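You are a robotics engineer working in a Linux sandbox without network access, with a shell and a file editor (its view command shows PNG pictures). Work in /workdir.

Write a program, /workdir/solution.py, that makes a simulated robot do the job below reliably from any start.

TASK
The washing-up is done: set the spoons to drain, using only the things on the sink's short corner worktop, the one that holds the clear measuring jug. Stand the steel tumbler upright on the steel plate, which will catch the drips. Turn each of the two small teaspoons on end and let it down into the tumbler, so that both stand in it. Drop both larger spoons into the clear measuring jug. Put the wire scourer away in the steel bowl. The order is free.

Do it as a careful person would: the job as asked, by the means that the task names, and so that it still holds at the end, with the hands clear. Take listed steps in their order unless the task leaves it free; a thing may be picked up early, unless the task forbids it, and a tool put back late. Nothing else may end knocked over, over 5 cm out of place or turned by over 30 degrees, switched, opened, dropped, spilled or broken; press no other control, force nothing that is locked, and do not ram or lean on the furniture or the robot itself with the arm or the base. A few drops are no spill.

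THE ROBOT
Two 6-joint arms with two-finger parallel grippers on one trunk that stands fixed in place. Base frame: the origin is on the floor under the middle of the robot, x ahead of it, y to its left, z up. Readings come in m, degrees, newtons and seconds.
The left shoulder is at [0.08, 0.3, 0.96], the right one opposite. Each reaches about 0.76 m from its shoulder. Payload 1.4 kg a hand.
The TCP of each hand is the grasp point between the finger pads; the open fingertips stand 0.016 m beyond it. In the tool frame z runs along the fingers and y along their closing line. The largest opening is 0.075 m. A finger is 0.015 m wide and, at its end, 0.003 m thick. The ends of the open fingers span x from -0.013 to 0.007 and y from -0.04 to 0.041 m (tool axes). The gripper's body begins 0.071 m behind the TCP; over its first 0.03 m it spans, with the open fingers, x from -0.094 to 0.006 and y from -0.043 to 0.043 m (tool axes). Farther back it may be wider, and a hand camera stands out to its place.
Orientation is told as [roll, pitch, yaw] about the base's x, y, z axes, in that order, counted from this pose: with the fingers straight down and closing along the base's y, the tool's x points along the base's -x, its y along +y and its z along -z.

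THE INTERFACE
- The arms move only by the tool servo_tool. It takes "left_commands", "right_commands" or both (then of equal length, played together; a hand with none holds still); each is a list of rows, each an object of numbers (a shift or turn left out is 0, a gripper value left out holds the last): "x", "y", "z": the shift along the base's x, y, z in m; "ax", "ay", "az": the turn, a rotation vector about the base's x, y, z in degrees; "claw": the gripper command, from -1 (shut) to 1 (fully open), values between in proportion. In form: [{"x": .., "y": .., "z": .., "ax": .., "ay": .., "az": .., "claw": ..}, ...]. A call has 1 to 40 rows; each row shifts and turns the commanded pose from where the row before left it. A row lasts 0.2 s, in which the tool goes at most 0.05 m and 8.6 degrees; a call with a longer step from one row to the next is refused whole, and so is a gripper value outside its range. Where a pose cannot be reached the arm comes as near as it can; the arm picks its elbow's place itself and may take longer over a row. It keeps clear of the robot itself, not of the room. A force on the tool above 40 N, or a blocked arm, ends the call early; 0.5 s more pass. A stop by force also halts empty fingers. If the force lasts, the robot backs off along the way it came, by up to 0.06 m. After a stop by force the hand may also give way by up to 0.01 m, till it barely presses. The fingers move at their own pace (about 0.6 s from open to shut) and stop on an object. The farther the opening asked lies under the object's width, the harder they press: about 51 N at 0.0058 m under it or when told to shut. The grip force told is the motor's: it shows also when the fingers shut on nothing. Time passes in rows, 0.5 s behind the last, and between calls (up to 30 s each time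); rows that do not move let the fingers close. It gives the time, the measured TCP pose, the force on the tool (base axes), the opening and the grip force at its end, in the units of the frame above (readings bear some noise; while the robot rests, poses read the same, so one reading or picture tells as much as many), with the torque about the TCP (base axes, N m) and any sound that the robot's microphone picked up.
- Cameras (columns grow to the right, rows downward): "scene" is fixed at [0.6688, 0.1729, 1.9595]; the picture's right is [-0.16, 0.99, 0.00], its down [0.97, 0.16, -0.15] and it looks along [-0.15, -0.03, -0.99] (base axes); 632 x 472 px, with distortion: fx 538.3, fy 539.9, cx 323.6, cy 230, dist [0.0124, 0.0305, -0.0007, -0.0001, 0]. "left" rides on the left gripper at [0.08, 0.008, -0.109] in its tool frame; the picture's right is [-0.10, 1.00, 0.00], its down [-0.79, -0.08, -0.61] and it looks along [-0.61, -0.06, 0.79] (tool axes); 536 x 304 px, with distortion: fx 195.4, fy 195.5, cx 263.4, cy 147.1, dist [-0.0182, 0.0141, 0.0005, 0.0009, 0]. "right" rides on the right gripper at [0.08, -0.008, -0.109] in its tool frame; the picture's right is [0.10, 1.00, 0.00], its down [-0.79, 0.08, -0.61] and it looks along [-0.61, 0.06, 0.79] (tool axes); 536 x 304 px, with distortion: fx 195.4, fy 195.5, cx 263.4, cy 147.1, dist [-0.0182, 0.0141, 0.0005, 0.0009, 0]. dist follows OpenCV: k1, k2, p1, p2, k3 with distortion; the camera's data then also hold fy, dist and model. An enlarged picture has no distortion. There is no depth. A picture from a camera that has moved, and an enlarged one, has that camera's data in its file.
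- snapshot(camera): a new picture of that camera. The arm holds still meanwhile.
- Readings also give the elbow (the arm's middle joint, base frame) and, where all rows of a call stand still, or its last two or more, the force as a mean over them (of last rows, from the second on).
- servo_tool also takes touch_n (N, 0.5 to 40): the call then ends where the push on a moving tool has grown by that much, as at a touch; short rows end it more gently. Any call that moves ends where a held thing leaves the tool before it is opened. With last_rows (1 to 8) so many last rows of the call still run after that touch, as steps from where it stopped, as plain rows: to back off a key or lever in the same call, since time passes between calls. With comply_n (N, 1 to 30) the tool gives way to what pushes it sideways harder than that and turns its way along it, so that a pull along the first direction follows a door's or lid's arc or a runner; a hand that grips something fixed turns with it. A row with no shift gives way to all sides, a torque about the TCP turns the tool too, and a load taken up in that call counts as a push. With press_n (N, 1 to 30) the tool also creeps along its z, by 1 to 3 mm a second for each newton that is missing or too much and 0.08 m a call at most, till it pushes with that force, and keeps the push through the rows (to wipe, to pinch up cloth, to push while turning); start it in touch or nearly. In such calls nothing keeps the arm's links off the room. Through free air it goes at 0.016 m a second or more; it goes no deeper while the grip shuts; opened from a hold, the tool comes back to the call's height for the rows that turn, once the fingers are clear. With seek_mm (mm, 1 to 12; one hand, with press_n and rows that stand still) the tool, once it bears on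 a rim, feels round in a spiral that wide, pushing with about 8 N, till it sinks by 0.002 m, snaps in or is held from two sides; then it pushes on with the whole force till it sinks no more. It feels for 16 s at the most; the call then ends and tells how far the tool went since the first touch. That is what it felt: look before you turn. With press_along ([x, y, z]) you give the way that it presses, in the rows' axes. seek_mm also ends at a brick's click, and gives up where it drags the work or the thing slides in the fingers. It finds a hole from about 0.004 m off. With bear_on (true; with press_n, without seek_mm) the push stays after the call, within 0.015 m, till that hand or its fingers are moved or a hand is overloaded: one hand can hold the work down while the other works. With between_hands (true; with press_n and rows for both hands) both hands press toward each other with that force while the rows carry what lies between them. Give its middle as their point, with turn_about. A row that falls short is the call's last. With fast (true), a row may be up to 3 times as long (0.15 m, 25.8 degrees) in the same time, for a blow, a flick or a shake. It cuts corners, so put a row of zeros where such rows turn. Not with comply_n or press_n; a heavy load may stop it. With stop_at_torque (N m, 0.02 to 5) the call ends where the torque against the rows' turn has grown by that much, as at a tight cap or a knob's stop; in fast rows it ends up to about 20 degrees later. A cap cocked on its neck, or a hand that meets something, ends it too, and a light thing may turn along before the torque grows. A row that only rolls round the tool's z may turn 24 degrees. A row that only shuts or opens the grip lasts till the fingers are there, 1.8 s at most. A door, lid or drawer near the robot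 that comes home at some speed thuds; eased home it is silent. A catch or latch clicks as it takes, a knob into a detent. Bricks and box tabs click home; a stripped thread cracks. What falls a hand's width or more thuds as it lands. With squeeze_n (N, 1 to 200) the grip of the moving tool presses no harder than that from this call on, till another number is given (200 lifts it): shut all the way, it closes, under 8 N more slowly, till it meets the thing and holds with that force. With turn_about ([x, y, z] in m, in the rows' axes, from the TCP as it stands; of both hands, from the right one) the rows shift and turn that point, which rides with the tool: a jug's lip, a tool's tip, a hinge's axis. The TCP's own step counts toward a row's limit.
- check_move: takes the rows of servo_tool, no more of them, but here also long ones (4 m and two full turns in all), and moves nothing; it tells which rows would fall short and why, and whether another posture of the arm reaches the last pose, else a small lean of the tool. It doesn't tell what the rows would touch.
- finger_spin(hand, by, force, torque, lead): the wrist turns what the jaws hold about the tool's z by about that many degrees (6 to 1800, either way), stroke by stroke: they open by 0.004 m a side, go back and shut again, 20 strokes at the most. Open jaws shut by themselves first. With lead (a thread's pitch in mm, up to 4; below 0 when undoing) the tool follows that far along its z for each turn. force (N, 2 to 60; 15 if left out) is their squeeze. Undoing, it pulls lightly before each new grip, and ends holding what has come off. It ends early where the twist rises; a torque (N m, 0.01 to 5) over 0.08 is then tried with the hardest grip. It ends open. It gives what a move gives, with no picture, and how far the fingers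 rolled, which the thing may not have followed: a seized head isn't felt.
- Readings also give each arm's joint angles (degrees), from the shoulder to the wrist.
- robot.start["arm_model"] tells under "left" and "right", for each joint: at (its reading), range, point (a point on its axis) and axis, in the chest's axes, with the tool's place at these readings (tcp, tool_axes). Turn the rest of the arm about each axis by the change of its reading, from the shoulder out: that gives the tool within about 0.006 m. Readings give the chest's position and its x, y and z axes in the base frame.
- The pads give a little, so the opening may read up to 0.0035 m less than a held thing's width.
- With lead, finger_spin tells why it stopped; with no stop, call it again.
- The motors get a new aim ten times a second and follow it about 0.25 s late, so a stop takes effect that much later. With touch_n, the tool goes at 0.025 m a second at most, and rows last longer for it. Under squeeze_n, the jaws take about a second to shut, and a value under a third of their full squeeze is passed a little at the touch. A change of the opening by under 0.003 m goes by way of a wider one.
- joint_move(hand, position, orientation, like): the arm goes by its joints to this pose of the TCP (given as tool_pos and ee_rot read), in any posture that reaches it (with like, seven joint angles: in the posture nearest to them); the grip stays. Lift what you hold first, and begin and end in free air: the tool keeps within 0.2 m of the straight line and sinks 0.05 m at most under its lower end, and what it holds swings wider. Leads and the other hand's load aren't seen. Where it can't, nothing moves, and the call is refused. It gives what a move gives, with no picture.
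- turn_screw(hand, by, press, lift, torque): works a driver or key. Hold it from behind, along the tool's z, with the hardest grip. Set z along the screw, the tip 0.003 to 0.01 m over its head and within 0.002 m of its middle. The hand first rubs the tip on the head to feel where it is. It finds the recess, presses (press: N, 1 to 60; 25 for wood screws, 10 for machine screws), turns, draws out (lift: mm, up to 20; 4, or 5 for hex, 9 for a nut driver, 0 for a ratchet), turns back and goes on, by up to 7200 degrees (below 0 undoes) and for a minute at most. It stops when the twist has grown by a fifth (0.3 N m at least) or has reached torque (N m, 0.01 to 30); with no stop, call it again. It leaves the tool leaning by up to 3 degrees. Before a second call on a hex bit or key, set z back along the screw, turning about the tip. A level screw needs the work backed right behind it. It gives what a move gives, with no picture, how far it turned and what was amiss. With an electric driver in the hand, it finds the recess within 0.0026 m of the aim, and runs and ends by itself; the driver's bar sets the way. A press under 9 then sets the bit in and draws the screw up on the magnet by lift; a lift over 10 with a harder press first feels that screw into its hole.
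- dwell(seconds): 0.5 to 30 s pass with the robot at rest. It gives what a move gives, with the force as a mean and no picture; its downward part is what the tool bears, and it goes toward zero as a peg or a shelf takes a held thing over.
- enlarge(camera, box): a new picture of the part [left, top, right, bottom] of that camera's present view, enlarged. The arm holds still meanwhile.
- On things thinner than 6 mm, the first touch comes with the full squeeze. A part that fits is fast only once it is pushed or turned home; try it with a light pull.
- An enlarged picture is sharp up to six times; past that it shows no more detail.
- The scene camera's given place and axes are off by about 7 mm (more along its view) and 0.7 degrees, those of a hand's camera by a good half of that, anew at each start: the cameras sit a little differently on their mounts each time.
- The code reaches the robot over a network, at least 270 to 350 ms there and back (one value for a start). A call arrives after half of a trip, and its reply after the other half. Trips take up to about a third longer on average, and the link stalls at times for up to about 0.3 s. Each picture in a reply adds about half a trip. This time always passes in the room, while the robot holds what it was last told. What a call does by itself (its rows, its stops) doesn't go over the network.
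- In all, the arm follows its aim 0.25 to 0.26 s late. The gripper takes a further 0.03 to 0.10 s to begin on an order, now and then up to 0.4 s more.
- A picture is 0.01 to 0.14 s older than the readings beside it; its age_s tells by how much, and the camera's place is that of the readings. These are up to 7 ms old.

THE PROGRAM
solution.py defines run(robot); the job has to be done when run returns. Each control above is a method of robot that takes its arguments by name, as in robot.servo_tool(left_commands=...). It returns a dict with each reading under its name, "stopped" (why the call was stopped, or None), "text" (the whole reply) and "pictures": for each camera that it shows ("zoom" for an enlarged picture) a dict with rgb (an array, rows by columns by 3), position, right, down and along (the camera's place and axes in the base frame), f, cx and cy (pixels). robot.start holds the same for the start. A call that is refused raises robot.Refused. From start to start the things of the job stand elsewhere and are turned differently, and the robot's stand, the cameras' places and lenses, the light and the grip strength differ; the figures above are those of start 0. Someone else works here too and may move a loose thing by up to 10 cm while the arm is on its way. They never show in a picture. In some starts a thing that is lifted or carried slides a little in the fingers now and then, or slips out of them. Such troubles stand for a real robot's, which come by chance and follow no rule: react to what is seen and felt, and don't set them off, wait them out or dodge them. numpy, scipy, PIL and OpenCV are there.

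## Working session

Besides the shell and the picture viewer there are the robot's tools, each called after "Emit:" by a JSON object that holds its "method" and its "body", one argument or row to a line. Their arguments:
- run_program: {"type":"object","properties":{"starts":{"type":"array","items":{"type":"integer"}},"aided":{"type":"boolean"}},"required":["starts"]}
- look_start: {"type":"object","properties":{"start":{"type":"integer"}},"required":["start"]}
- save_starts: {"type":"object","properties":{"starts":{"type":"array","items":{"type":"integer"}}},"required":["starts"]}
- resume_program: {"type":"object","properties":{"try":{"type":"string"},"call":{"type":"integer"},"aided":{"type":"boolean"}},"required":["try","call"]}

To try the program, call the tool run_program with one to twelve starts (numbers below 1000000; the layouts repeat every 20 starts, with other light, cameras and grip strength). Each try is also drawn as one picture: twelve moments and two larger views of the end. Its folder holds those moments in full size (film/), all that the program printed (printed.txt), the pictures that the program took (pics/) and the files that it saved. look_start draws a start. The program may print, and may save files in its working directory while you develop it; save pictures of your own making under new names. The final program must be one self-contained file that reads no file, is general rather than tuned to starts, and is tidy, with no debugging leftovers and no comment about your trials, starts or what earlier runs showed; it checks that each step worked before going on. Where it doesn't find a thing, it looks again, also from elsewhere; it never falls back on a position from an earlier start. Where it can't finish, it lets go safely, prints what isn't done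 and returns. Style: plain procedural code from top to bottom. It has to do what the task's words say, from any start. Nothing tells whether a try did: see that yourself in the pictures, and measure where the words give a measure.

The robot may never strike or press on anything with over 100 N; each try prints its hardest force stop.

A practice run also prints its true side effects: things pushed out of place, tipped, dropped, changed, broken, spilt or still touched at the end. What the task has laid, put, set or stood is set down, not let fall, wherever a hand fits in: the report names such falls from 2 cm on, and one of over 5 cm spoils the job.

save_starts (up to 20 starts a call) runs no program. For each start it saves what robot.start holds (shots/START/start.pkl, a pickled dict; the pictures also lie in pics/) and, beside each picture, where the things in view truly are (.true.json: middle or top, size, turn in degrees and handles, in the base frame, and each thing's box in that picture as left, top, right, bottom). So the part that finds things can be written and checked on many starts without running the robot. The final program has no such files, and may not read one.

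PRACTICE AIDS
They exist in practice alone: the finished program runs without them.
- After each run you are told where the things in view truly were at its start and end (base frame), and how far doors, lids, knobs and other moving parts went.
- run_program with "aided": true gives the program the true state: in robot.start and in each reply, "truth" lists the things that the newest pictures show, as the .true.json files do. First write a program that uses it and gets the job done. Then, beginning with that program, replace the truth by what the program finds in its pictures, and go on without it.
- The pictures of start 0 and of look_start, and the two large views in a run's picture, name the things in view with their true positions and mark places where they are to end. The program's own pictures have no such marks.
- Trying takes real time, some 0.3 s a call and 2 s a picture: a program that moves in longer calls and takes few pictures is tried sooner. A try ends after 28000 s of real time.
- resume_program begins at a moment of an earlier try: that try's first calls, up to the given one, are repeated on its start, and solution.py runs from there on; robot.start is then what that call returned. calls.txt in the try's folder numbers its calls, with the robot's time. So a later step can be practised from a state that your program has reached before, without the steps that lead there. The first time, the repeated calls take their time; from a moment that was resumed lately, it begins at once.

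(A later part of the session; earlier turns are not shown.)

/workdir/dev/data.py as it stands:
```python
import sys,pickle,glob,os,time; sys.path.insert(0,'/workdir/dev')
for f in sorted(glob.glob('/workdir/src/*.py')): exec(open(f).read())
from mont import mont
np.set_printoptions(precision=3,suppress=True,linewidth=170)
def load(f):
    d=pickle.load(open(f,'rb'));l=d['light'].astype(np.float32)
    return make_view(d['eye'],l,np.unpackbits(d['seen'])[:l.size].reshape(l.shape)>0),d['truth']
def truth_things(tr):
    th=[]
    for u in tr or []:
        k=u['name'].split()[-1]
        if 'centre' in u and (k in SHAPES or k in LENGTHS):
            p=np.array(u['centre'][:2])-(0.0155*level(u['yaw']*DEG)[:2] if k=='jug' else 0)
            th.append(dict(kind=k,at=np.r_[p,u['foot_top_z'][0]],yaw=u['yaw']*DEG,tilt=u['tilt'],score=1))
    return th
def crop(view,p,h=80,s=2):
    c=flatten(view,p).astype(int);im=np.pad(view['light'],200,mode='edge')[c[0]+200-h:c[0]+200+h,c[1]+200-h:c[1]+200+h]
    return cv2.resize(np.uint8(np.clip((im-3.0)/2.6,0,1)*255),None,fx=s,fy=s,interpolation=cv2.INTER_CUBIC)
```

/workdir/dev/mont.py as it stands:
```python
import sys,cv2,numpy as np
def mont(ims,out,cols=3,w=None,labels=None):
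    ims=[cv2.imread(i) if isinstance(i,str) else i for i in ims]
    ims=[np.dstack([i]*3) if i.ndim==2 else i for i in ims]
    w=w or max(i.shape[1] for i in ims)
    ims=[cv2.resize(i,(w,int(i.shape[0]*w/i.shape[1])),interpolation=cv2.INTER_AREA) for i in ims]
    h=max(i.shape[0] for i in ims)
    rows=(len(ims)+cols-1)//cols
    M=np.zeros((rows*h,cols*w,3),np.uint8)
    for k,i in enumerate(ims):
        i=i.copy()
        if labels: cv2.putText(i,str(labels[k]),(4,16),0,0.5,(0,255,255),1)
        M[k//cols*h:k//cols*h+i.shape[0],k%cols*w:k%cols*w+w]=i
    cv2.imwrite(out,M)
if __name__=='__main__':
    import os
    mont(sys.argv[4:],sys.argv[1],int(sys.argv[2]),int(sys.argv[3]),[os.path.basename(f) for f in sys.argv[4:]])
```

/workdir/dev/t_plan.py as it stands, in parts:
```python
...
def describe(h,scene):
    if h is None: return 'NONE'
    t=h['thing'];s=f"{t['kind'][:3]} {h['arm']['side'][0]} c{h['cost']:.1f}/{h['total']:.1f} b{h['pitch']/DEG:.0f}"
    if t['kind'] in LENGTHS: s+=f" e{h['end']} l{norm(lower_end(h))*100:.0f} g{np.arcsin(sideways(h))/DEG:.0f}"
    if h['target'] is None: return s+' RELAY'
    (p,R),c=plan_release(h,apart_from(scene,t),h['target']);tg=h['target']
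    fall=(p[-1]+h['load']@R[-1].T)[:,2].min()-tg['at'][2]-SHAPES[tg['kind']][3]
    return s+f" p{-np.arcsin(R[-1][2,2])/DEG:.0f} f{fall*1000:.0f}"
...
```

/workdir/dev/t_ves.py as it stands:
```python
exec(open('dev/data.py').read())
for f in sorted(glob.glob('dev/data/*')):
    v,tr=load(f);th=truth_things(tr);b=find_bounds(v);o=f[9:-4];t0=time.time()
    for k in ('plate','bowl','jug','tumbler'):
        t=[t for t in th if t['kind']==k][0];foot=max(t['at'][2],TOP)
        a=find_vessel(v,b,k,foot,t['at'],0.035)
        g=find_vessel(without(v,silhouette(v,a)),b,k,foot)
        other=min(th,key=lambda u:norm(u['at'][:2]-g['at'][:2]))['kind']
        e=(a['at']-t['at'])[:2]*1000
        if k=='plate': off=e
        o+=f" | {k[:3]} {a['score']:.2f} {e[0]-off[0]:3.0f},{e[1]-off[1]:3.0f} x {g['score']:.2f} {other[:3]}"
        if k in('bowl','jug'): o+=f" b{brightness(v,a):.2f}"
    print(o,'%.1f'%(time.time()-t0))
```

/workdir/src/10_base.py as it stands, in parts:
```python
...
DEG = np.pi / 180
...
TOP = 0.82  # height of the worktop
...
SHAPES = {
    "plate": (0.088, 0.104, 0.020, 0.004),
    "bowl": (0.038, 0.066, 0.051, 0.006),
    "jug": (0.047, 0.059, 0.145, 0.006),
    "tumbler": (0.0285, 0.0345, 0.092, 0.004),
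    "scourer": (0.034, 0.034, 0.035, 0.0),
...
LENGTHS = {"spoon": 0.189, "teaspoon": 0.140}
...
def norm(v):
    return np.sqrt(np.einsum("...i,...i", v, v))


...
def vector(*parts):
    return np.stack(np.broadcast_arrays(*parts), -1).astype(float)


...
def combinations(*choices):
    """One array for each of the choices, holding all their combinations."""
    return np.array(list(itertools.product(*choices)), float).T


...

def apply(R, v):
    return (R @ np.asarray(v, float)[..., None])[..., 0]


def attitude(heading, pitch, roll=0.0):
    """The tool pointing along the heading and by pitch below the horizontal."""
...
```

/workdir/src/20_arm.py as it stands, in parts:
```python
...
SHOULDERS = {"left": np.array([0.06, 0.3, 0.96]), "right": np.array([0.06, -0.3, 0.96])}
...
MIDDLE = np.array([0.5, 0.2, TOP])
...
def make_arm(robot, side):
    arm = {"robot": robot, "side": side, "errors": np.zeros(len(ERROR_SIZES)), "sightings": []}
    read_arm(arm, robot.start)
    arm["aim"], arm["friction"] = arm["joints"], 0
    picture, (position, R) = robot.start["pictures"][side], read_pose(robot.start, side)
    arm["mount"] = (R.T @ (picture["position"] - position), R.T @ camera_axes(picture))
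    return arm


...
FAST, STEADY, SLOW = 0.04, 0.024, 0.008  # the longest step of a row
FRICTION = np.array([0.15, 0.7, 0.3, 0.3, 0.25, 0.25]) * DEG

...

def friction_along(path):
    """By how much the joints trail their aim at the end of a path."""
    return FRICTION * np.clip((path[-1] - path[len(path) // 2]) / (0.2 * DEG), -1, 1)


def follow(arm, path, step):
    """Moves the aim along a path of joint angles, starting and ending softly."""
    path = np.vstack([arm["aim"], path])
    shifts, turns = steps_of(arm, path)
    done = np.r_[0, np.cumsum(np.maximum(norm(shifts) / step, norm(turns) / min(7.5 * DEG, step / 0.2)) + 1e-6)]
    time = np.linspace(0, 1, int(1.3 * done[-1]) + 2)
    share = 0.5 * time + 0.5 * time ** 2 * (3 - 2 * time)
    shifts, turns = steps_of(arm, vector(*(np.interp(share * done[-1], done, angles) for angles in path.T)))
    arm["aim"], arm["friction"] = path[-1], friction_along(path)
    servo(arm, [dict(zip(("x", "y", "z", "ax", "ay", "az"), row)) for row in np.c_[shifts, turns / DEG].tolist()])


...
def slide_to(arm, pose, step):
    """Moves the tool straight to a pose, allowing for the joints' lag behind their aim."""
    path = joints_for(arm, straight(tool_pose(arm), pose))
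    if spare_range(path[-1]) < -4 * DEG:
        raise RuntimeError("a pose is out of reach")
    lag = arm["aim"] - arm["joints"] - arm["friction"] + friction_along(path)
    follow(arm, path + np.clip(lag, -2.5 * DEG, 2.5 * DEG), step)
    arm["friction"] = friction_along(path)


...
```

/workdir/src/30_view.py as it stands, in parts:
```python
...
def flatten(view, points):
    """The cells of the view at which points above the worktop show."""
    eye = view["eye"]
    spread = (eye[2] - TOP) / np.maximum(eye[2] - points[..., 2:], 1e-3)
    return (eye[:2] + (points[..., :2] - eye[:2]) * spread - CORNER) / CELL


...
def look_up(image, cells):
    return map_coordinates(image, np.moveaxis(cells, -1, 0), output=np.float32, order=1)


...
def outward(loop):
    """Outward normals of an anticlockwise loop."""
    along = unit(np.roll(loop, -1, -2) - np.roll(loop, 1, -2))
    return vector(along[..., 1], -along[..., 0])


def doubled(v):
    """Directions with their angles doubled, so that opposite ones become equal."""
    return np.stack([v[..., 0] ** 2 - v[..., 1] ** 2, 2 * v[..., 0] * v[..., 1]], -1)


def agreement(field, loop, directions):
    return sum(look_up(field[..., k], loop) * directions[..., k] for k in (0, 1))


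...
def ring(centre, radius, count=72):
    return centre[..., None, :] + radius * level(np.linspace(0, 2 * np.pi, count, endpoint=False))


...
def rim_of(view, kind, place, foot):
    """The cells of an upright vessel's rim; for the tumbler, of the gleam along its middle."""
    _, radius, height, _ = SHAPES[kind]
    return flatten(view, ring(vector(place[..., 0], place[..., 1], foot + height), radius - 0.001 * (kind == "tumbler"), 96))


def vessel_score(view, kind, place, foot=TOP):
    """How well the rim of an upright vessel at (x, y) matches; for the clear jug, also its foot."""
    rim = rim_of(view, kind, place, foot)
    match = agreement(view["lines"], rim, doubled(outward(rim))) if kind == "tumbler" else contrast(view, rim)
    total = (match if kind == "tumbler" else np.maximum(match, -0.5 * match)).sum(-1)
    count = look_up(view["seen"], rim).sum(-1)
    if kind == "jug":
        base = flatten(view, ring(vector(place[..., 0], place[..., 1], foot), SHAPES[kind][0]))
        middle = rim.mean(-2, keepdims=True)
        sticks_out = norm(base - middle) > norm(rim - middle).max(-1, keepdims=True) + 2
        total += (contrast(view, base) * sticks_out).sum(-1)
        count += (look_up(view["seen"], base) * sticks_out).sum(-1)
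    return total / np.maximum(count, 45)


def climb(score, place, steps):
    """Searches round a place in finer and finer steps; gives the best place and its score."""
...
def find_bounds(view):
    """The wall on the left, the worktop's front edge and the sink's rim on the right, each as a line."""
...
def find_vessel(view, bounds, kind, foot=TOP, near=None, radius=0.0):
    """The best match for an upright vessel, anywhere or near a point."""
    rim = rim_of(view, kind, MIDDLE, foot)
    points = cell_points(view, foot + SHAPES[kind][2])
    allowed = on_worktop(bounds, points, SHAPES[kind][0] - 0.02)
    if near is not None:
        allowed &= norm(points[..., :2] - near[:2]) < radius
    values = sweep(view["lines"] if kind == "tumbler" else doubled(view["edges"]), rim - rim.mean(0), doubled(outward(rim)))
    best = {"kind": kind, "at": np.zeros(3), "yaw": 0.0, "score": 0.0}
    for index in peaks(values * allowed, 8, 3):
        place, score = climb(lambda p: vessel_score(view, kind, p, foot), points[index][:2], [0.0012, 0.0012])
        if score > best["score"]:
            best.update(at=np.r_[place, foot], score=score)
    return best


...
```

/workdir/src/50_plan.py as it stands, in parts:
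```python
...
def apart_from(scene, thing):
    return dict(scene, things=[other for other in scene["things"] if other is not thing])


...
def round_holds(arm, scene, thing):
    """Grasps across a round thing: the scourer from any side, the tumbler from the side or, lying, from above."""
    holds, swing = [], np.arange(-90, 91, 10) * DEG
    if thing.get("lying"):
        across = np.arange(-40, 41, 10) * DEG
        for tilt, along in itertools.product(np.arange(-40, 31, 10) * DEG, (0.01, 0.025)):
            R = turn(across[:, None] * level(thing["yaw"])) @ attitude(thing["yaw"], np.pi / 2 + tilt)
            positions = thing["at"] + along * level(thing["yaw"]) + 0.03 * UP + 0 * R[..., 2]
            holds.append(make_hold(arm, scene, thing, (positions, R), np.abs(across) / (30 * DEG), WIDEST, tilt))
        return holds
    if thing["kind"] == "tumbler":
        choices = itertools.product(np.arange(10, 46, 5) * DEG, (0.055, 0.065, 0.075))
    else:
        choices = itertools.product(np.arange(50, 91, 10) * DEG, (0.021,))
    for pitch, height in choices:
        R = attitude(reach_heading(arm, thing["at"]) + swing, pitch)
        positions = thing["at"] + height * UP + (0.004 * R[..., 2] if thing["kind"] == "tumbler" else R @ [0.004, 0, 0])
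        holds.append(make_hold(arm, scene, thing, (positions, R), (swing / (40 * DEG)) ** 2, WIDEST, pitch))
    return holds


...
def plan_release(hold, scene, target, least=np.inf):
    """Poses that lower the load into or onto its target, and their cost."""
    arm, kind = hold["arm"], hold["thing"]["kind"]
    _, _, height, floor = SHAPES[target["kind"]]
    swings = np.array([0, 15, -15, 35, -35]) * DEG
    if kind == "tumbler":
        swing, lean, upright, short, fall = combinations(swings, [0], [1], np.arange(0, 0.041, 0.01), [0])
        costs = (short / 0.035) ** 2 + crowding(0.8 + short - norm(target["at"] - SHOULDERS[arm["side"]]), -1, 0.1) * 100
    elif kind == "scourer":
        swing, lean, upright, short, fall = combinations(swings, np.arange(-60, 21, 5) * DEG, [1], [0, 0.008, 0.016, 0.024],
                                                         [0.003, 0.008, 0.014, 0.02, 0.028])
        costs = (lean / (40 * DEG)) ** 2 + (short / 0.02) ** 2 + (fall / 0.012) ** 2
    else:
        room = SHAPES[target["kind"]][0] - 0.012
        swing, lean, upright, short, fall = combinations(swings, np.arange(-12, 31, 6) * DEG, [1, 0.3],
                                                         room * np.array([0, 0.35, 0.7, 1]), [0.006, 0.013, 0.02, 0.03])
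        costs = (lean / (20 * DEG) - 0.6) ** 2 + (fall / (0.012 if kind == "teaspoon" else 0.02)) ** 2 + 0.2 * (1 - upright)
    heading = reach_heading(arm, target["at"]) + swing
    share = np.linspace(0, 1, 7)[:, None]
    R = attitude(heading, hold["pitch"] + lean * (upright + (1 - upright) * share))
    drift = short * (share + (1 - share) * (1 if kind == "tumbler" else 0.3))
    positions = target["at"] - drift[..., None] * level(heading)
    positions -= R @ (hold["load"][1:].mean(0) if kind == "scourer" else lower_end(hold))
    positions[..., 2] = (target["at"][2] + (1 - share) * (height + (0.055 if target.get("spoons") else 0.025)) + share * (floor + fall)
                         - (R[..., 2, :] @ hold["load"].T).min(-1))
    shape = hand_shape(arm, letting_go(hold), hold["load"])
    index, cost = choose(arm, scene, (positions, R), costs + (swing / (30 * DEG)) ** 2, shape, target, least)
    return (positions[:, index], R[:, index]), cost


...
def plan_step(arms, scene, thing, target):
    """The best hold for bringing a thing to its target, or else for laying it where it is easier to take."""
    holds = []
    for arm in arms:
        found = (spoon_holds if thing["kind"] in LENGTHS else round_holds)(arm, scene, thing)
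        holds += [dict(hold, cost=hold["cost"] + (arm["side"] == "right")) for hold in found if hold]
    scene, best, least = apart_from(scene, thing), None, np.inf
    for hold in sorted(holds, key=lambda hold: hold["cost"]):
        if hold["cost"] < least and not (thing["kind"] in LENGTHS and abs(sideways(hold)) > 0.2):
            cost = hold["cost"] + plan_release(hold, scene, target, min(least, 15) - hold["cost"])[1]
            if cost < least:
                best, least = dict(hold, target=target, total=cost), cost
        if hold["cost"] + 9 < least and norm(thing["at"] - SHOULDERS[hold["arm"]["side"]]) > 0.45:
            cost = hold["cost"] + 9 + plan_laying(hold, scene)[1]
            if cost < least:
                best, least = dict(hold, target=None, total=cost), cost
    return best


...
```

View /workdir/start0/pics/000_scene.png

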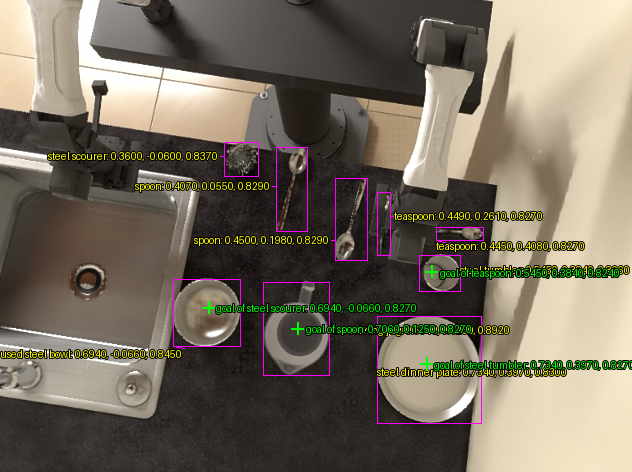

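```bash
cd /workdir && cat > dev/t_tum.py <<'EOF'
exec(open('dev/data.py').read())
def sc(v,place,foot,r):
    rim=flatten(v,ring(vector(place[...,0],place[...,1],foot+0.092),r,96))
    return agreement(v['lines'],rim,doubled(outward(rim))).sum(-1)/np.maximum(look_up(v['seen'],rim).sum(-1),45)
ims=[];lab=[]
for f in sorted(glob.glob('dev/data/*')):
    v,tr=load(f);th=truth_things(tr);b=find_bounds(v);o=f[9:-4]
    pl=[t for t in th if t['kind']=='plate'][0];off=find_vessel(v,b,'plate',TOP,pl['at'],0.05)['at']-pl['at']
    t=[t for t in th if t['kind']=='tumbler'][0];foot=max(t['at'][2],TOP)
    g=combinations(np.arange(-0.016,0.0161,0.0007),np.arange(-0.016,0.0161,0.0007)).T+(t['at']+off)[:2]
    res=[sc(v,g,foot,r) for r in np.arange(0.031,0.0366,0.0005)]
    print(o,' '.join(f'{r.max():.2f}' for r in res))
    best=g[np.argmax(np.max(res,0))]
    ims.append(crop(v,np.r_[best,foot+0.092],55,2));lab.append(o)
mont([np.dstack([i]*3) for i in ims],'view/a.png',7,220,lab)
print(np.arange(0.031,0.0366,0.0005))
EOF
python3 dev/t_tum.py
```

```text
005_start20_004 0.32 0.30 0.34 0.34 0.31 0.67 0.92 0.96 0.93 0.65 0.16 0.16
005_start23_004 0.33 0.37 0.41 0.31 0.21 0.51 0.82 0.88 0.85 0.53 0.30 0.30
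005_start27_004 0.29 0.32 0.29 0.18 0.53 0.92 0.97 0.97 0.80 0.19 0.18 0.18
005_start33_004 0.24 0.26 0.26 0.23 0.25 0.81 0.96 0.95 0.75 0.18 0.17 0.21
006_start40_004 0.37 0.34 0.34 0.33 0.37 0.31 0.58 0.91 0.96 0.95 0.79 0.23
007_start41_004 0.37 0.33 0.35 0.35 0.28 0.66 0.91 0.95 0.92 0.74 0.19 0.22
007_start42_004 0.31 0.30 0.30 0.37 0.36 0.20 0.70 0.93 0.96 0.94 0.72 0.19
008_start1_003 0.28 0.31 0.31 0.28 0.21 0.66 0.92 0.95 0.82 0.31 0.18 0.29
008_start1_154 0.26 0.25 0.25 0.22 0.21 0.29 0.65 0.72 0.53 0.41 0.30 0.37
009_start0_003 0.30 0.36 0.38 0.25 0.68 0.92 0.96 0.93 0.70 0.16 0.19 0.20
009_start0_186 0.23 0.26 0.27 0.25 0.28 0.65 0.75 0.62 0.40 0.35 0.38 0.33
009_start2_003 0.27 0.30 0.33 0.24 0.36 0.82 0.95 0.90 0.63 0.14 0.21 0.20
009_start2_145 0.22 0.27 0.31 0.22 0.28 0.61 0.70 0.57 0.44 0.30 0.30 0.34
009_start3_003 0.32 0.33 0.34 0.27 0.25 0.57 0.84 0.88 0.85 0.61 0.25 0.26
009_start3_134 0.32 0.33 0.34 0.28 0.25 0.57 0.83 0.88 0.85 0.62 0.26 0.28
009_start4_003 0.45 0.52 0.51 0.40 0.28 0.42 0.77 0.80 0.68 0.39 0.40 0.35
009_start4_152 0.47 0.53 0.52 0.40 0.28 0.43 0.77 0.79 0.67 0.39 0.41 0.35
009_start5_003 0.29 0.29 0.30 0.35 0.28 0.55 0.88 0.94 0.93 0.77 0.24 0.20
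009_start5_167 0.23 0.24 0.25 0.23 0.23 0.24 0.49 0.56 0.47 0.33 0.44 0.44
009_start6_003 0.34 0.39 0.46 0.44 0.53 0.86 0.92 0.83 0.45 0.18 0.19 0.30
009_start6_189 0.25 0.24 0.22 0.19 0.21 0.45 0.62 0.59 0.44 0.32 0.34 0.32
009_start7_003 0.31 0.33 0.37 0.32 0.38 0.81 0.95 0.94 0.72 0.22 0.31 0.41
009_start7_161 0.23 0.27 0.28 0.26 0.26 0.38 0.62 0.63 0.44 0.27 0.36 0.39
009_start8_003 0.34 0.37 0.39 0.24 0.33 0.82 0.92 0.89 0.74 0.55 0.37 0.33
009_start8_172 0.39 0.35 0.30 0.29 0.38 0.69 0.75 0.66 0.38 0.26 0.27 0.31
[0.031 0.032 0.032 0.033 0.033 0.034 0.034 0.035 0.035 0.036 0.036 0.037]
```

View /workdir/view/a.png

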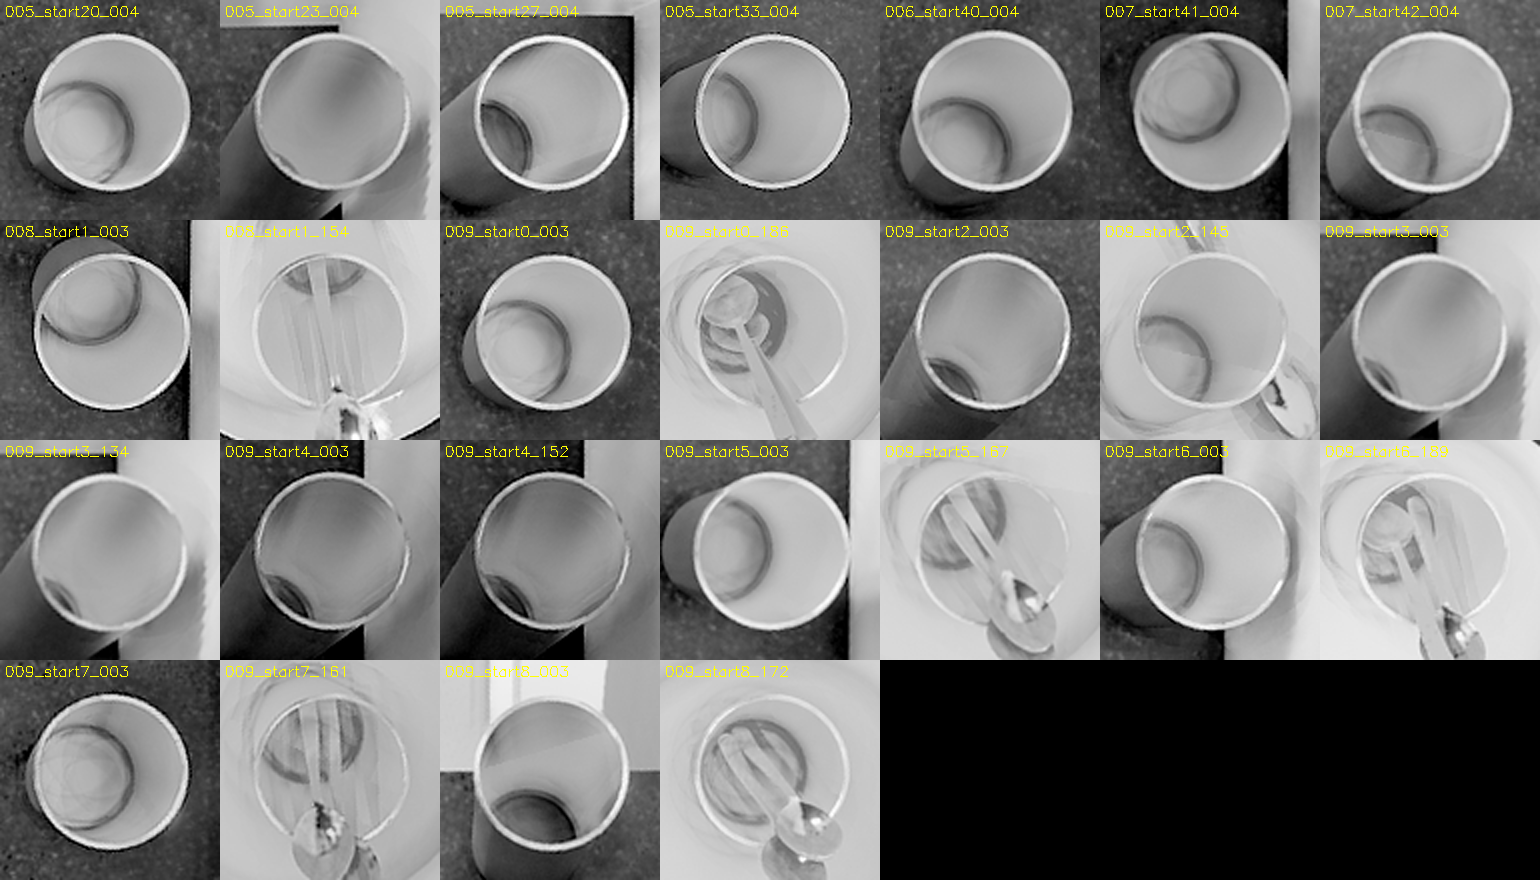

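```bash
cd /workdir && python3 - <<'EOF'
import re
def sub(f,a,b):
    s=open(f).read(); assert s.count(a)==1,(f,a,s.count(a)); open(f,'w').write(s.replace(a,b))
v='src/30_view.py'
sub(v,'''    """The cells of an upright vessel's rim; for the tumbler, of the gleam along its middle."""
    _, radius, height, _ = SHAPES[kind]
    return flatten(view, ring(vector(place[..., 0], place[..., 1], foot + height), radius - 0.001 * (kind == "tumbler"), 96))
''','''    """The cells of the rim of an upright vessel at (x, y, scale)."""
    _, radius, height, _ = SHAPES[kind]
    return flatten(view, ring(vector(place[..., 0], place[..., 1], foot + height), radius * place[..., 2, None, None], 96))
''')
sub(v,'''    """How well the rim of an upright vessel at (x, y) matches; for the clear jug, also its foot."""''',
 '''    """How well a vessel's rim matches: the tumbler's as a bright line, the clear jug's together with its foot."""''')
sub(v,"rim = rim_of(view, kind, MIDDLE, foot)","rim = rim_of(view, kind, np.r_[MIDDLE[:2], 1], foot)")
sub(v,'''        place, score = climb(lambda p: vessel_score(view, kind, p, foot), points[index][:2], [0.0012, 0.0012])
        if score > best["score"]:
            best.update(at=np.r_[place, foot], score=score)''','''        place, score = climb(lambda p: vessel_score(view, kind, p, foot), np.r_[points[index][:2], 1], [0.0012, 0.0012, 0.006])
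        if score > best["score"]:
            best.update(at=np.r_[place[:2], foot], score=score)''')
a='src/20_arm.py'
sub(a,'''FRICTION = np.array([0.15, 0.7, 0.3, 0.3, 0.25, 0.25]) * DEG''','''# The least by which each joint trails its aim when it turns forward and backward.
LAG = np.array([[0.1, 0.55, -0.1, 0.3, 0.2, 0.25], [0, -0.55, -0.4, -0.1, -0.25, -0.15]]) * DEG''')
sub(a,'''            arm["aim"], arm["friction"] = arm["joints"], 0
            raise''','''            arm["aim"] = arm["joints"]
            raise''')
sub(a,'''    arm["aim"], arm["friction"] = arm["joints"], 0
    picture''','''    arm["aim"] = arm["joints"]
    picture''')
sub(a,'''def friction_along(path):
    """By how much the joints trail their aim at the end of a path."""
    return FRICTION * np.clip((path[-1] - path[len(path) // 2]) / (0.2 * DEG), -1, 1)


''','')
sub(a,'''    arm["aim"], arm["friction"] = path[-1], friction_along(path)
''','''    arm["aim"] = path[-1]
''')
sub(a,'''    lag = arm["aim"] - arm["joints"] - arm["friction"] + friction_along(path)
    follow(arm, path + np.clip(lag, -2.5 * DEG, 2.5 * DEG), step)
    arm["friction"] = friction_along(path)
''','''    lag, way = arm["aim"] - arm["joints"], path[-1] - path[len(path) // 2]
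    lag = np.select([way > 0.05 * DEG, way < -0.05 * DEG], [np.maximum(lag, LAG[0]), np.minimum(lag, LAG[1])], lag)
    follow(arm, path + np.clip(lag, -2.5 * DEG, 2.5 * DEG), step)
''')
sub('src/10_base.py','''def apply(R, v):
    return (R @ np.asarray(v, float)[..., None])[..., 0]


''','')
EOF
grep -n "apply(" src/*.py; python3 dev/t_ves.py; cat dev/t_plan.py
```

```text
005_start20_004 | pla 0.85   0,  0 x 0.35 jug | bow 0.87   0, -1 x 0.71 jug b4.84 | jug 0.71  -1,  0 x 0.41 bow b4.54 | tum 0.96  -1,  1 x 0.39 bow 4.3
005_start23_004 | pla 0.89   0,  0 x 0.33 bow | bow 0.89   7, -4 x 0.61 jug b4.75 | jug 0.57   4, -1 x 0.50 bow b4.45 | tum 0.88  -3, -5 x 0.37 bow 3.9
005_start27_004 | pla 0.91   0,  0 x 0.30 bow | bow 0.90  -4,  1 x 0.63 jug b5.01 | jug 0.61  -3,  1 x 0.58 bow b4.79 | tum 0.97   0,  2 x 0.38 bow 3.4
005_start33_004 | pla 0.88   0,  0 x 0.33 tea | bow 0.90   1,  2 x 0.57 jug b4.97 | jug 0.56  -0,  1 x 0.60 bow b4.76 | tum 0.96   1,  1 x 0.32 spo 3.0
006_start40_004 | pla 0.80   0,  0 x 0.30 bow | bow 0.54   2, -7 x 0.72 jug b4.79 | jug 0.70   1, -3 x 0.38 bow b4.49 | tum 0.96  -4,  0 x 0.40 bow 3.5
007_start41_004 | pla 0.90   0,  0 x 0.33 spo | bow 0.89  -2, -1 x 0.54 jug b4.68 | jug 0.48  -3, -2 x 0.39 bow b4.46 | tum 0.95  -1, -0 x 0.35 bow 3.8
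007_start42_004 | pla 0.89   0,  0 x 0.35 bow | bow 0.82  -3, -3 x 0.70 jug b4.91 | jug 0.67  -0, -4 x 0.53 bow b4.66 | tum 0.96  -3,  2 x 0.37 bow 3.8
008_start1_003 | pla 0.91   0,  0 x 0.32 spo | bow 0.91  -5,  2 x 0.52 jug b4.91 | jug 0.43  -5, -0 x 0.46 bow b4.61 | tum 0.96   1,  3 x 0.35 bow 3.1
008_start1_154 | pla 0.89   0,  0 x 0.30 spo | bow 0.91  -6,  2 x 0.49 spo b4.54 | jug 0.43  -5, -0 x 0.45 bow b4.61 | tum 0.74   1, -0 x 0.37 jug 3.5
009_start0_003 | pla 0.85   0,  0 x 0.32 spo | bow 0.88   2,  5 x 0.72 jug b4.82 | jug 0.72   1,  3 x 0.65 bow b4.57 | tum 0.96   1,  0 x 0.38 bow 3.3
009_start0_186 | pla 0.85   0,  0 x 0.33 spo | bow 0.88   2,  5 x 0.72 spo b4.51 | jug 0.72  -1,  2 x 0.65 sco b4.48 | tum 0.75   0,  1 x 0.34 bow 4.0
009_start2_003 | pla 0.91   0,  0 x 0.35 bow | bow 0.89  -3,  3 x 0.73 jug b4.80 | jug 0.73  -3,  4 x 0.67 bow b4.52 | tum 0.96   1,  3 x 0.37 bow 4.3
009_start2_145 | pla 0.91   0,  0 x 0.31 bow | bow 0.89  -3,  4 x 0.73 jug b4.50 | jug 0.73  -3,  3 x 0.66 sco b4.52 | tum 0.73  -1,  2 x 0.34 spo 4.3
009_start3_003 | pla 0.87   0,  0 x 0.34 bow | bow 0.88   1, -1 x 0.70 jug b4.85 | jug 0.67   1,  1 x 0.44 bow b4.54 | tum 0.89  -2,  0 x 0.40 bow 4.4
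009_start3_134 | pla 0.87   0,  0 x 0.33 bow | bow 0.88   1, -1 x 0.67 jug b4.56 | jug 0.64   1,  1 x 0.45 sco b4.47 | tum 0.89  -2,  0 x 0.31 jug 4.2
009_start4_003 | pla 0.92   0,  0 x 0.32 bow | bow 0.90  -2, -1 x 0.63 jug b4.50 | jug 0.60   0,  2 x 0.53 bow b4.19 | tum 0.82  -1,  2 x 0.42 bow 3.8
009_start4_152 | pla 0.92   0,  0 x 0.32 bow | bow 0.90  -2, -1 x 0.62 jug b4.25 | jug 0.60   0,  2 x 0.53 bow b4.13 | tum 0.82  -1,  2 x 0.33 spo 4.2
009_start5_003 | pla 0.90   0,  0 x 0.31 tea | bow 0.87  -2, -2 x 0.60 jug b4.94 | jug 0.54  -3, -1 x 0.42 bow b4.69 | tum 0.94   0,  2 x 0.40 spo 4.3
009_start5_167 | pla 0.91   0,  0 x 0.32 spo | bow 0.86  -2, -2 x 0.57 spo b4.55 | jug 0.53  -3, -1 x 0.43 bow b4.59 | tum 0.57   1, -0 x 0.33 jug 4.2
009_start6_003 | pla 0.88   0,  0 x 0.31 sco | bow 0.90   3,  2 x 0.71 jug b5.05 | jug 0.71   1,  2 x 0.58 bow b4.75 | tum 0.93   0, -1 x 0.35 spo 3.4
009_start6_189 | pla 0.89   0,  0 x 0.31 spo | bow 0.90   2,  2 x 0.71 spo b4.73 | jug 0.71   2,  2 x 0.58 bow b4.68 | tum 0.66  -1,  2 x 0.33 spo 3.1
009_start7_003 | pla 0.92   0,  0 x 0.29 sco | bow 0.91  -2,  3 x 0.57 jug b4.83 | jug 0.56  -2,  0 x 0.63 bow b4.54 | tum 0.96   0, -1 x 0.40 spo 3.9
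009_start7_161 | pla 0.92   0,  0 x 0.29 bow | bow 0.91  -2,  3 x 0.55 spo b4.47 | jug 0.54  -3,  0 x 0.63 bow b4.51 | tum 0.66   0, -1 x 0.31 jug 3.9
009_start8_003 | pla 0.91   0,  0 x 0.31 sco | bow 0.89   2,  3 x 0.63 jug b4.91 | jug 0.62   2,  2 x 0.76 bow b4.60 | tum 0.92   3, -1 x 0.40 spo 3.9
009_start8_172 | pla 0.91   0,  0 x 0.34 spo | bow 0.89   2,  3 x 0.65 jug b4.66 | jug 0.64   3,  1 x 0.77 sco b4.50 | tum 0.76   0, -0 x 0.32 bow 4.1
import sys,pickle,glob,json,time,types; sys.path.insert(0,'dev')
for f in sorted(glob.glob('src/*.py')): exec(open(f).read())
np.set_printoptions(precision=3,suppress=True,linewidth=160)
def from_truth(tr):
    th=[]
    for u in tr:
        k=u['name'].split()[-1]
        if 'centre' in u and (k in SHAPES or k in LENGTHS):
            p=np.array(u['centre'][:2])-(0.0155*level(u['yaw']*DEG)[:2] if k=='jug' else 0)
            th.append(dict(kind=k,at=np.r_[p,TOP],yaw=u['yaw']*DEG,score=1))
    return th
def load(s):
    d=pickle.load(open(f'shots/{s}/start.pkl','rb'));robot=types.SimpleNamespace(start=d)
    b=find_bounds(join_views(d['pictures']['scene'],[]))
    b['wall']=(round((b['wall'][0]+.6*b['wall'][1]-0.008)/0.05)*0.05,0)
    return robot,dict(bounds=b,things=from_truth(json.load(open(f'shots/{s}/pics/000_scene.true.json'))['things']))
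def describe(h,scene):
    if h is None: return 'NONE'
    t=h['thing'];s=f"{t['kind'][:3]} {h['arm']['side'][0]} c{h['cost']:.1f}/{h['total']:.1f} b{h['pitch']/DEG:.0f}"
    if t['kind'] in LENGTHS: s+=f" e{h['end']} l{norm(lower_end(h))*100:.0f} g{np.arcsin(sideways(h))/DEG:.0f}"
    if h['target'] is None: return s+' RELAY'
    (p,R),c=plan_release(h,apart_from(scene,t),h['target']);tg=h['target']
    fall=(p[-1]+h['load']@R[-1].T)[:,2].min()-tg['at'][2]-SHAPES[tg['kind']][3]
    return s+f" p{-np.arcsin(R[-1][2,2])/DEG:.0f} f{fall*1000:.0f}"
if __name__=='__main__':
  for s in map(int,sys.argv[1:]) if len(sys.argv)>1 else range(20):
    robot,scene=load(s);arms=[make_arm(robot,'left'),make_arm(robot,'right')];t0=time.time();o=[]
    for a in arms: a['errors'][3]=2*DEG
    get=lambda k:[t for t in scene['things'] if t['kind']==k]
    for kind,tk in (('scourer','bowl'),('tumbler','plate'),('spoon','jug'),('teaspoon','tumbler')):
        for t in get(kind):
            tg=get(tk)[0];h=plan_step(arms if kind=='scourer' else arms[:1],scene,t,tg);o.append(describe(h,scene))
            if kind=='tumbler':
                (p,R),c=plan_release(h,apart_from(scene,t),tg);t['at']=p[-1]+R[-1]@lower_end(h);o[-1]+=f" s{norm(t['at']-tg['at'])*1000:.0f}"
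            else: scene=apart_from(scene,t);tg['spoons']=kind in LENGTHS
    print(s,' | '.join(o),'%.0fs'%(time.time()-t0),flush=True)
```

```bash
cd /workdir && cat > dev/t_sco.py <<'EOF'
exec(open('dev/t_plan.py').read().split("if __name__")[0])
for s in range(20):
    robot,scene=load(s);arms=[make_arm(robot,'left'),make_arm(robot,'right')];t0=time.time()
    for a in arms: a['errors'][3]=2*DEG
    get=lambda k:[t for t in scene['things'] if t['kind']==k]
    t=get('scourer')[0];tg=get('bowl')[0];h=plan_step(arms,scene,t,tg)
    (p,R),c=plan_release(h,apart_from(scene,t),tg)
    cen=p[-1]+R[-1]@h['load'][1:].mean(0)
    print(s,describe(h,scene),'hc',round((cen[2]-TOP)*1000),'short',round(norm((cen-tg['at'])[:2])*1000),'r',round(norm((tg['at']-SHOULDERS[h['arm']['side']])[:2]),3),'%.1fs'%(time.time()-t0))
EOF
python3 dev/t_sco.py
```

```text
0 sco r c1.0/6.5 b60 p35 f20 hc 48 short 0 r 0.676 2.9s
1 sco l c0.0/2.8 b80 p55 f14 hc 42 short 0 r 0.591 1.7s
2 sco l c0.0/3.4 b60 p50 f20 hc 46 short 0 r 0.61 2.5s
3 sco l c0.0/2.8 b80 p55 f14 hc 42 short 0 r 0.591 1.6s
4 sco r c1.0/6.5 b60 p35 f20 hc 48 short 0 r 0.679 2.6s
5 sco l c0.0/5.5 b60 p35 f20 hc 48 short 0 r 0.681 2.4s
6 sco r c1.0/7.3 b50 p30 f28 hc 56 short 0 r 0.694 2.8s
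7 sco l c0.0/3.9 b70 p45 f20 hc 48 short 0 r 0.643 1.8s
8 sco l c0.0/8.8 b50 p25 f28 hc 56 short 0 r 0.717 3.1s
9 sco l c0.0/6.7 b50 p30 f28 hc 55 short 0 r 0.708 2.4s
10 sco r c1.0/4.9 b70 p45 f20 hc 48 short 0 r 0.632 2.4s
11 sco l c0.1/6.4 b50 p30 f28 hc 55 short 0 r 0.703 2.6s
12 sco l c0.0/1.8 b50 p65 f14 hc 41 short 0 r 0.555 1.2s
13 sco l c0.0/1.4 b50 p70 f8 hc 36 short 0 r 0.528 0.9s
14 sco l c0.0/3.9 b70 p45 f20 hc 48 short 0 r 0.64 2.1s
15 sco l c0.1/1.9 b50 p65 f14 hc 41 short 0 r 0.539 1.4s
16 sco r c1.0/5.7 b60 p40 f20 hc 47 short 0 r 0.669 2.2s
17 sco r c1.0/4.4 b60 p50 f20 hc 46 short 0 r 0.621 2.2s
18 sco r c1.0/4.4 b60 p50 f20 hc 46 short 0 r 0.611 2.0s
19 sco l c0.0/8.6 b50 p25 f28 hc 56 short 0 r 0.713 2.5s
```

```bash
cd /workdir && python3 - <<'EOF'
def sub(f,a,b):
    s=open(f).read(); assert s.count(a)==1,(f,a,s.count(a)); open(f,'w').write(s.replace(a,b))
p='src/50_plan.py'
sub(p,'''        choices = itertools.product(np.arange(50, 91, 10) * DEG, (0.021,))''','''        choices = itertools.product(np.arange(40, 91, 10) * DEG, (SHAPES["scourer"][2] / 2,))''')
sub(p,'''(0.004 * R[..., 2] if thing["kind"] == "tumbler" else R @ [0.004, 0, 0])''','''R @ ([0, 0, 0.004] if thing["kind"] == "tumbler" else [-0.003, 0, -0.009])''')
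sub(p,'''        swing, lean, upright, short, fall = combinations(swings, np.arange(-60, 21, 5) * DEG, [1], [0, 0.008, 0.016, 0.024],
                                                         [0.003, 0.008, 0.014, 0.02, 0.028])
        costs = (lean / (40 * DEG)) ** 2 + (short / 0.02) ** 2 + (fall / 0.012) ** 2''','''        swing, lean, upright, short, fall = combinations(swings, np.arange(-50, 21, 5) * DEG, [1], np.arange(-0.016, 0.02, 0.008),
                                                         [0.002, 0.005, 0.008, 0.012, 0.018, 0.028])
        costs = (lean / (30 * DEG)) ** 2 + (short / 0.02) ** 2 + (fall / 0.007) ** 2''')
EOF
python3 dev/t_sco.py
```

```text
0 sco r c1.0/6.1 b60 p35 f8 hc 36 short 16 r 0.676 2.1s
1 sco l c0.0/1.6 b70 p55 f5 hc 32 short 8 r 0.591 0.8s
2 sco l c0.0/2.2 b70 p50 f5 hc 33 short 8 r 0.61 1.2s
3 sco l c0.0/1.6 b70 p55 f5 hc 32 short 8 r 0.591 0.7s
4 sco r c1.0/6.1 b60 p35 f8 hc 36 short 16 r 0.679 2.5s
5 sco l c0.0/5.0 b60 p35 f8 hc 36 short 16 r 0.681 2.5s
6 sco r c1.0/7.5 b50 p30 f12 hc 40 short 16 r 0.694 2.8s
7 sco l c0.0/3.1 b60 p45 f8 hc 35 short 8 r 0.643 1.8s
8 sco l c0.0/11.5 b50 RELAY hc 46 short 0 r 0.717 3.2s
9 sco l c0.0/7.8 b50 p30 f12 hc 39 short 0 r 0.708 2.9s
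10 sco r c1.0/3.9 b60 p45 f5 hc 32 short 16 r 0.632 2.0s
11 sco l c0.0/6.6 b50 p30 f12 hc 40 short 16 r 0.703 2.7s
12 sco l c0.0/1.2 b50 p60 f5 hc 31 short 8 r 0.555 0.7s
13 sco l c0.0/0.8 b60 p70 f2 hc 28 short 0 r 0.528 0.5s
14 sco l c0.0/2.9 b60 p45 f5 hc 32 short 16 r 0.64 1.9s
15 sco l c0.0/0.9 b60 p65 f2 hc 27 short 8 r 0.539 0.6s
16 sco r c1.0/6.1 b60 p35 f8 hc 36 short 16 r 0.669 2.2s
17 sco r c1.0/3.4 b70 p50 f5 hc 33 short 8 r 0.621 2.0s
18 sco r c1.0/3.2 b70 p50 f5 hc 33 short 8 r 0.611 1.4s
19 sco l c0.0/10.8 b50 p30 f18 hc 45 short 8 r 0.713 2.6s
```

```bash
cd /workdir && python3 - <<'EOF'
def sub(f,a,b):
    s=open(f).read(); assert s.count(a)==1,(f,a,s.count(a)); open(f,'w').write(s.replace(a,b))
p='src/50_plan.py'
sub(p,"(fall / 0.007) ** 2","np.minimum((fall / 0.007) ** 2, fall / 0.004)")
sub(p,'''        if hold["cost"] + 9 < least and norm(thing["at"] - SHOULDERS[hold["arm"]["side"]]) > 0.45:''',
'''        if lies and hold["cost"] + 9 < least and norm(thing["at"] - SHOULDERS[hold["arm"]["side"]]) > 0.45:''')
sub(p,'''    scene, best, least = apart_from(scene, thing), None, np.inf
''','''    scene, best, least = apart_from(scene, thing), None, np.inf
    lies = thing["kind"] in LENGTHS or thing.get("lying")
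''')
EOF
python3 dev/t_plan.py 0 1 2 3 4 5 6 7 8 9 > /tmp/a1.txt &
python3 dev/t_plan.py 10 11 12 13 14 15 16 17 18 19 > /tmp/a2.txt; wait; cat /tmp/a1.txt /tmp/a2.txt
```

```text
0 sco r c1.0/6.1 b60 p35 f8 | tum l c0.0/0.0 b25 p25 f0 s4 | spo l c1.8/2.1 b-20 e-1 l16 g-5 p-8 f6 | spo l c0.7/2.3 b-10 e1 l14 g0 p8 f20 | tea l c1.4/2.0 b20 e1 l9 g0 p32 f6 | tea l c1.3/1.9 b0 e1 l10 g0 p12 f6 15s
1 sco l c0.0/1.6 b70 p55 f5 | tum l c1.0/1.0 b30 p30 f0 s4 | spo l c0.7/0.8 b0 e-1 l16 g0 p12 f6 | spo l c1.0/2.0 b0 e1 l13 g0 p18 f13 | tea l c1.1/1.7 b0 e1 l10 g0 p12 f6 | tea l c0.5/0.8 b0 e-1 l12 g0 p12 f6 12s
2 sco l c0.0/2.2 b70 p50 f5 | tum l c0.0/0.0 b30 p30 f0 s4 | spo l c0.9/1.3 b-20 e-1 l16 g0 p-14 f6 | spo l c1.1/1.6 b-20 e-1 l16 g0 p-20 f6 | tea l c0.7/0.9 b0 e-1 l12 g0 p12 f6 | tea l c0.6/1.0 b-10 e-1 l12 g0 p8 f6 9s
3 sco l c0.0/1.6 b70 p55 f5 | tum l c1.5/2.4 b20 p20 f0 s20 | spo l c0.4/1.6 b0 e1 l13 g0 p12 f20 | spo l c0.7/2.0 b-10 e1 l14 g0 p8 f20 | tea l c0.7/2.7 b-10 e1 l9 g0 p8 f13 | tea l c0.6/1.0 b-10 e-1 l12 g0 p-4 f6 14s
4 sco r c1.0/6.1 b60 p35 f8 | tum l c1.1/1.4 b25 p25 f0 s11 | spo l c0.7/2.0 b-10 e1 l14 g0 p8 f20 | spo l c1.6/2.8 b-20 e1 l15 g0 p-8 f20 | tea l c1.0/1.3 b10 e-1 l11 g0 p16 f6 | tea l c1.1/1.8 b0 e1 l10 g0 p12 f6 20s
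5 sco l c0.0/5.0 b60 p35 f8 | tum l c0.0/0.0 b25 p25 f0 s4 | spo l c0.7/2.0 b-10 e1 l14 g0 p8 f20 | spo l c0.6/0.8 b-10 e-1 l16 g0 p-4 f6 | tea l c1.8/6.2 b-30 e-1 l12 g0 p-0 f20 | tea l c0.5/0.8 b0 e-1 l12 g0 p12 f6 17s
6 sco r c1.0/7.0 b50 p30 f18 | tum l c3.7/4.0 b25 p25 f0 s20 | spo l c2.4/4.1 b-30 e-1 l16 g-10 p-12 f20 | spo l c0.8/0.9 b-10 e-1 l16 g0 p2 f6 | tea l c1.7/2.3 b10 e1 l10 g0 p22 f6 | tea l c0.6/0.9 b-10 e-1 l12 g0 p2 f6 14s
7 sco l c0.0/3.1 b60 p45 f8 | tum l c0.0/0.0 b35 p35 f0 s4 | spo l c0.6/0.8 b-10 e-1 l16 g0 p2 f6 | spo l c0.6/0.9 b-10 e-1 l16 g0 p-4 f6 | tea l c0.5/0.8 b0 e-1 l12 g0 p12 f6 | tea l c0.5/0.8 b0 e-1 l12 g0 p12 f6 14s
8 sco l c0.1/8.3 b40 p25 f28 | tum l c1.2/1.8 b20 p20 f0 s20 | spo l c2.4/4.1 b-30 e-1 l16 g-10 p-12 f20 | spo l c0.7/2.0 b-10 e1 l14 g0 p8 f20 | tea l c0.6/0.9 b-10 e-1 l12 g0 p2 f6 | tea l c0.6/1.0 b-10 e-1 l12 g0 p-4 f6 18s
9 sco l c0.0/6.8 b50 p30 f18 | tum l c0.0/0.4 b25 p25 f0 s20 | spo l c2.5/4.7 b-30 e-1 l16 g10 p-18 f13 | spo l c0.9/1.8 b-20 e-1 l16 g0 p-14 f6 | tea l c0.6/0.9 b-10 e-1 l12 g0 p2 f6 | tea l c0.7/2.7 b-10 e1 l9 g0 p8 f13 15s
10 sco r c1.0/3.9 b60 p45 f5 | tum l c0.0/0.0 b35 p35 f0 s4 | spo l c0.6/0.8 b-10 e-1 l16 g0 p-4 f6 | spo l c0.7/2.3 b-10 e1 l14 g0 p8 f20 | tea l c0.7/2.7 b-10 e1 l9 g0 p8 f13 | tea l c0.6/1.0 b-10 e-1 l12 g0 p8 f6 14s
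11 sco l c0.0/6.0 b50 p30 f18 | tum l c0.0/0.0 b25 p25 f0 s4 | spo l c0.7/2.0 b-10 e1 l14 g0 p8 f20 | spo l c0.7/2.0 b-10 e1 l14 g0 p8 f20 | tea l c1.5/1.8 b-10 e-1 l12 g0 p8 f6 | tea l c0.6/1.0 b-10 e-1 l12 g0 p8 f6 17s
12 sco l c0.0/1.2 b50 p60 f5 | tum l c0.0/0.0 b25 p25 f0 s4 | spo l c0.6/0.8 b-10 e-1 l16 g0 p2 f6 | spo l c0.7/2.6 b-10 e1 l14 g0 p2 f20 | tea l c1.1/1.7 b0 e1 l10 g0 p12 f6 | tea l c0.5/0.8 b0 e-1 l12 g0 p12 f6 12s
13 sco l c0.0/0.8 b60 p70 f2 | tum l c0.0/0.0 b25 p25 f0 s4 | spo l c0.7/2.0 b-10 e1 l14 g0 p8 f20 | spo l c0.7/2.0 b-10 e1 l14 g0 p8 f20 | tea l c1.1/3.1 b-10 e1 l9 g0 p8 f13 | tea l c0.5/0.8 b0 e-1 l12 g0 p12 f6 18sTraceback (most recent call last):
  File "/workdir/dev/t_plan.py", line 34, in <module>
    (p,R),c=plan_release(h,apart_from(scene,t),tg);t['at']=p[-1]+R[-1]@lower_end(h);o[-1]+=f" s{norm(t['at']-tg['at'])*1000:.0f}"
            ~~~~~~~~~~~~^^^^^^^^^^^^^^^^^^^^^^^^^^
  File "<string>", line 209, in plan_release
TypeError: 'NoneType' object is not subscriptable
```

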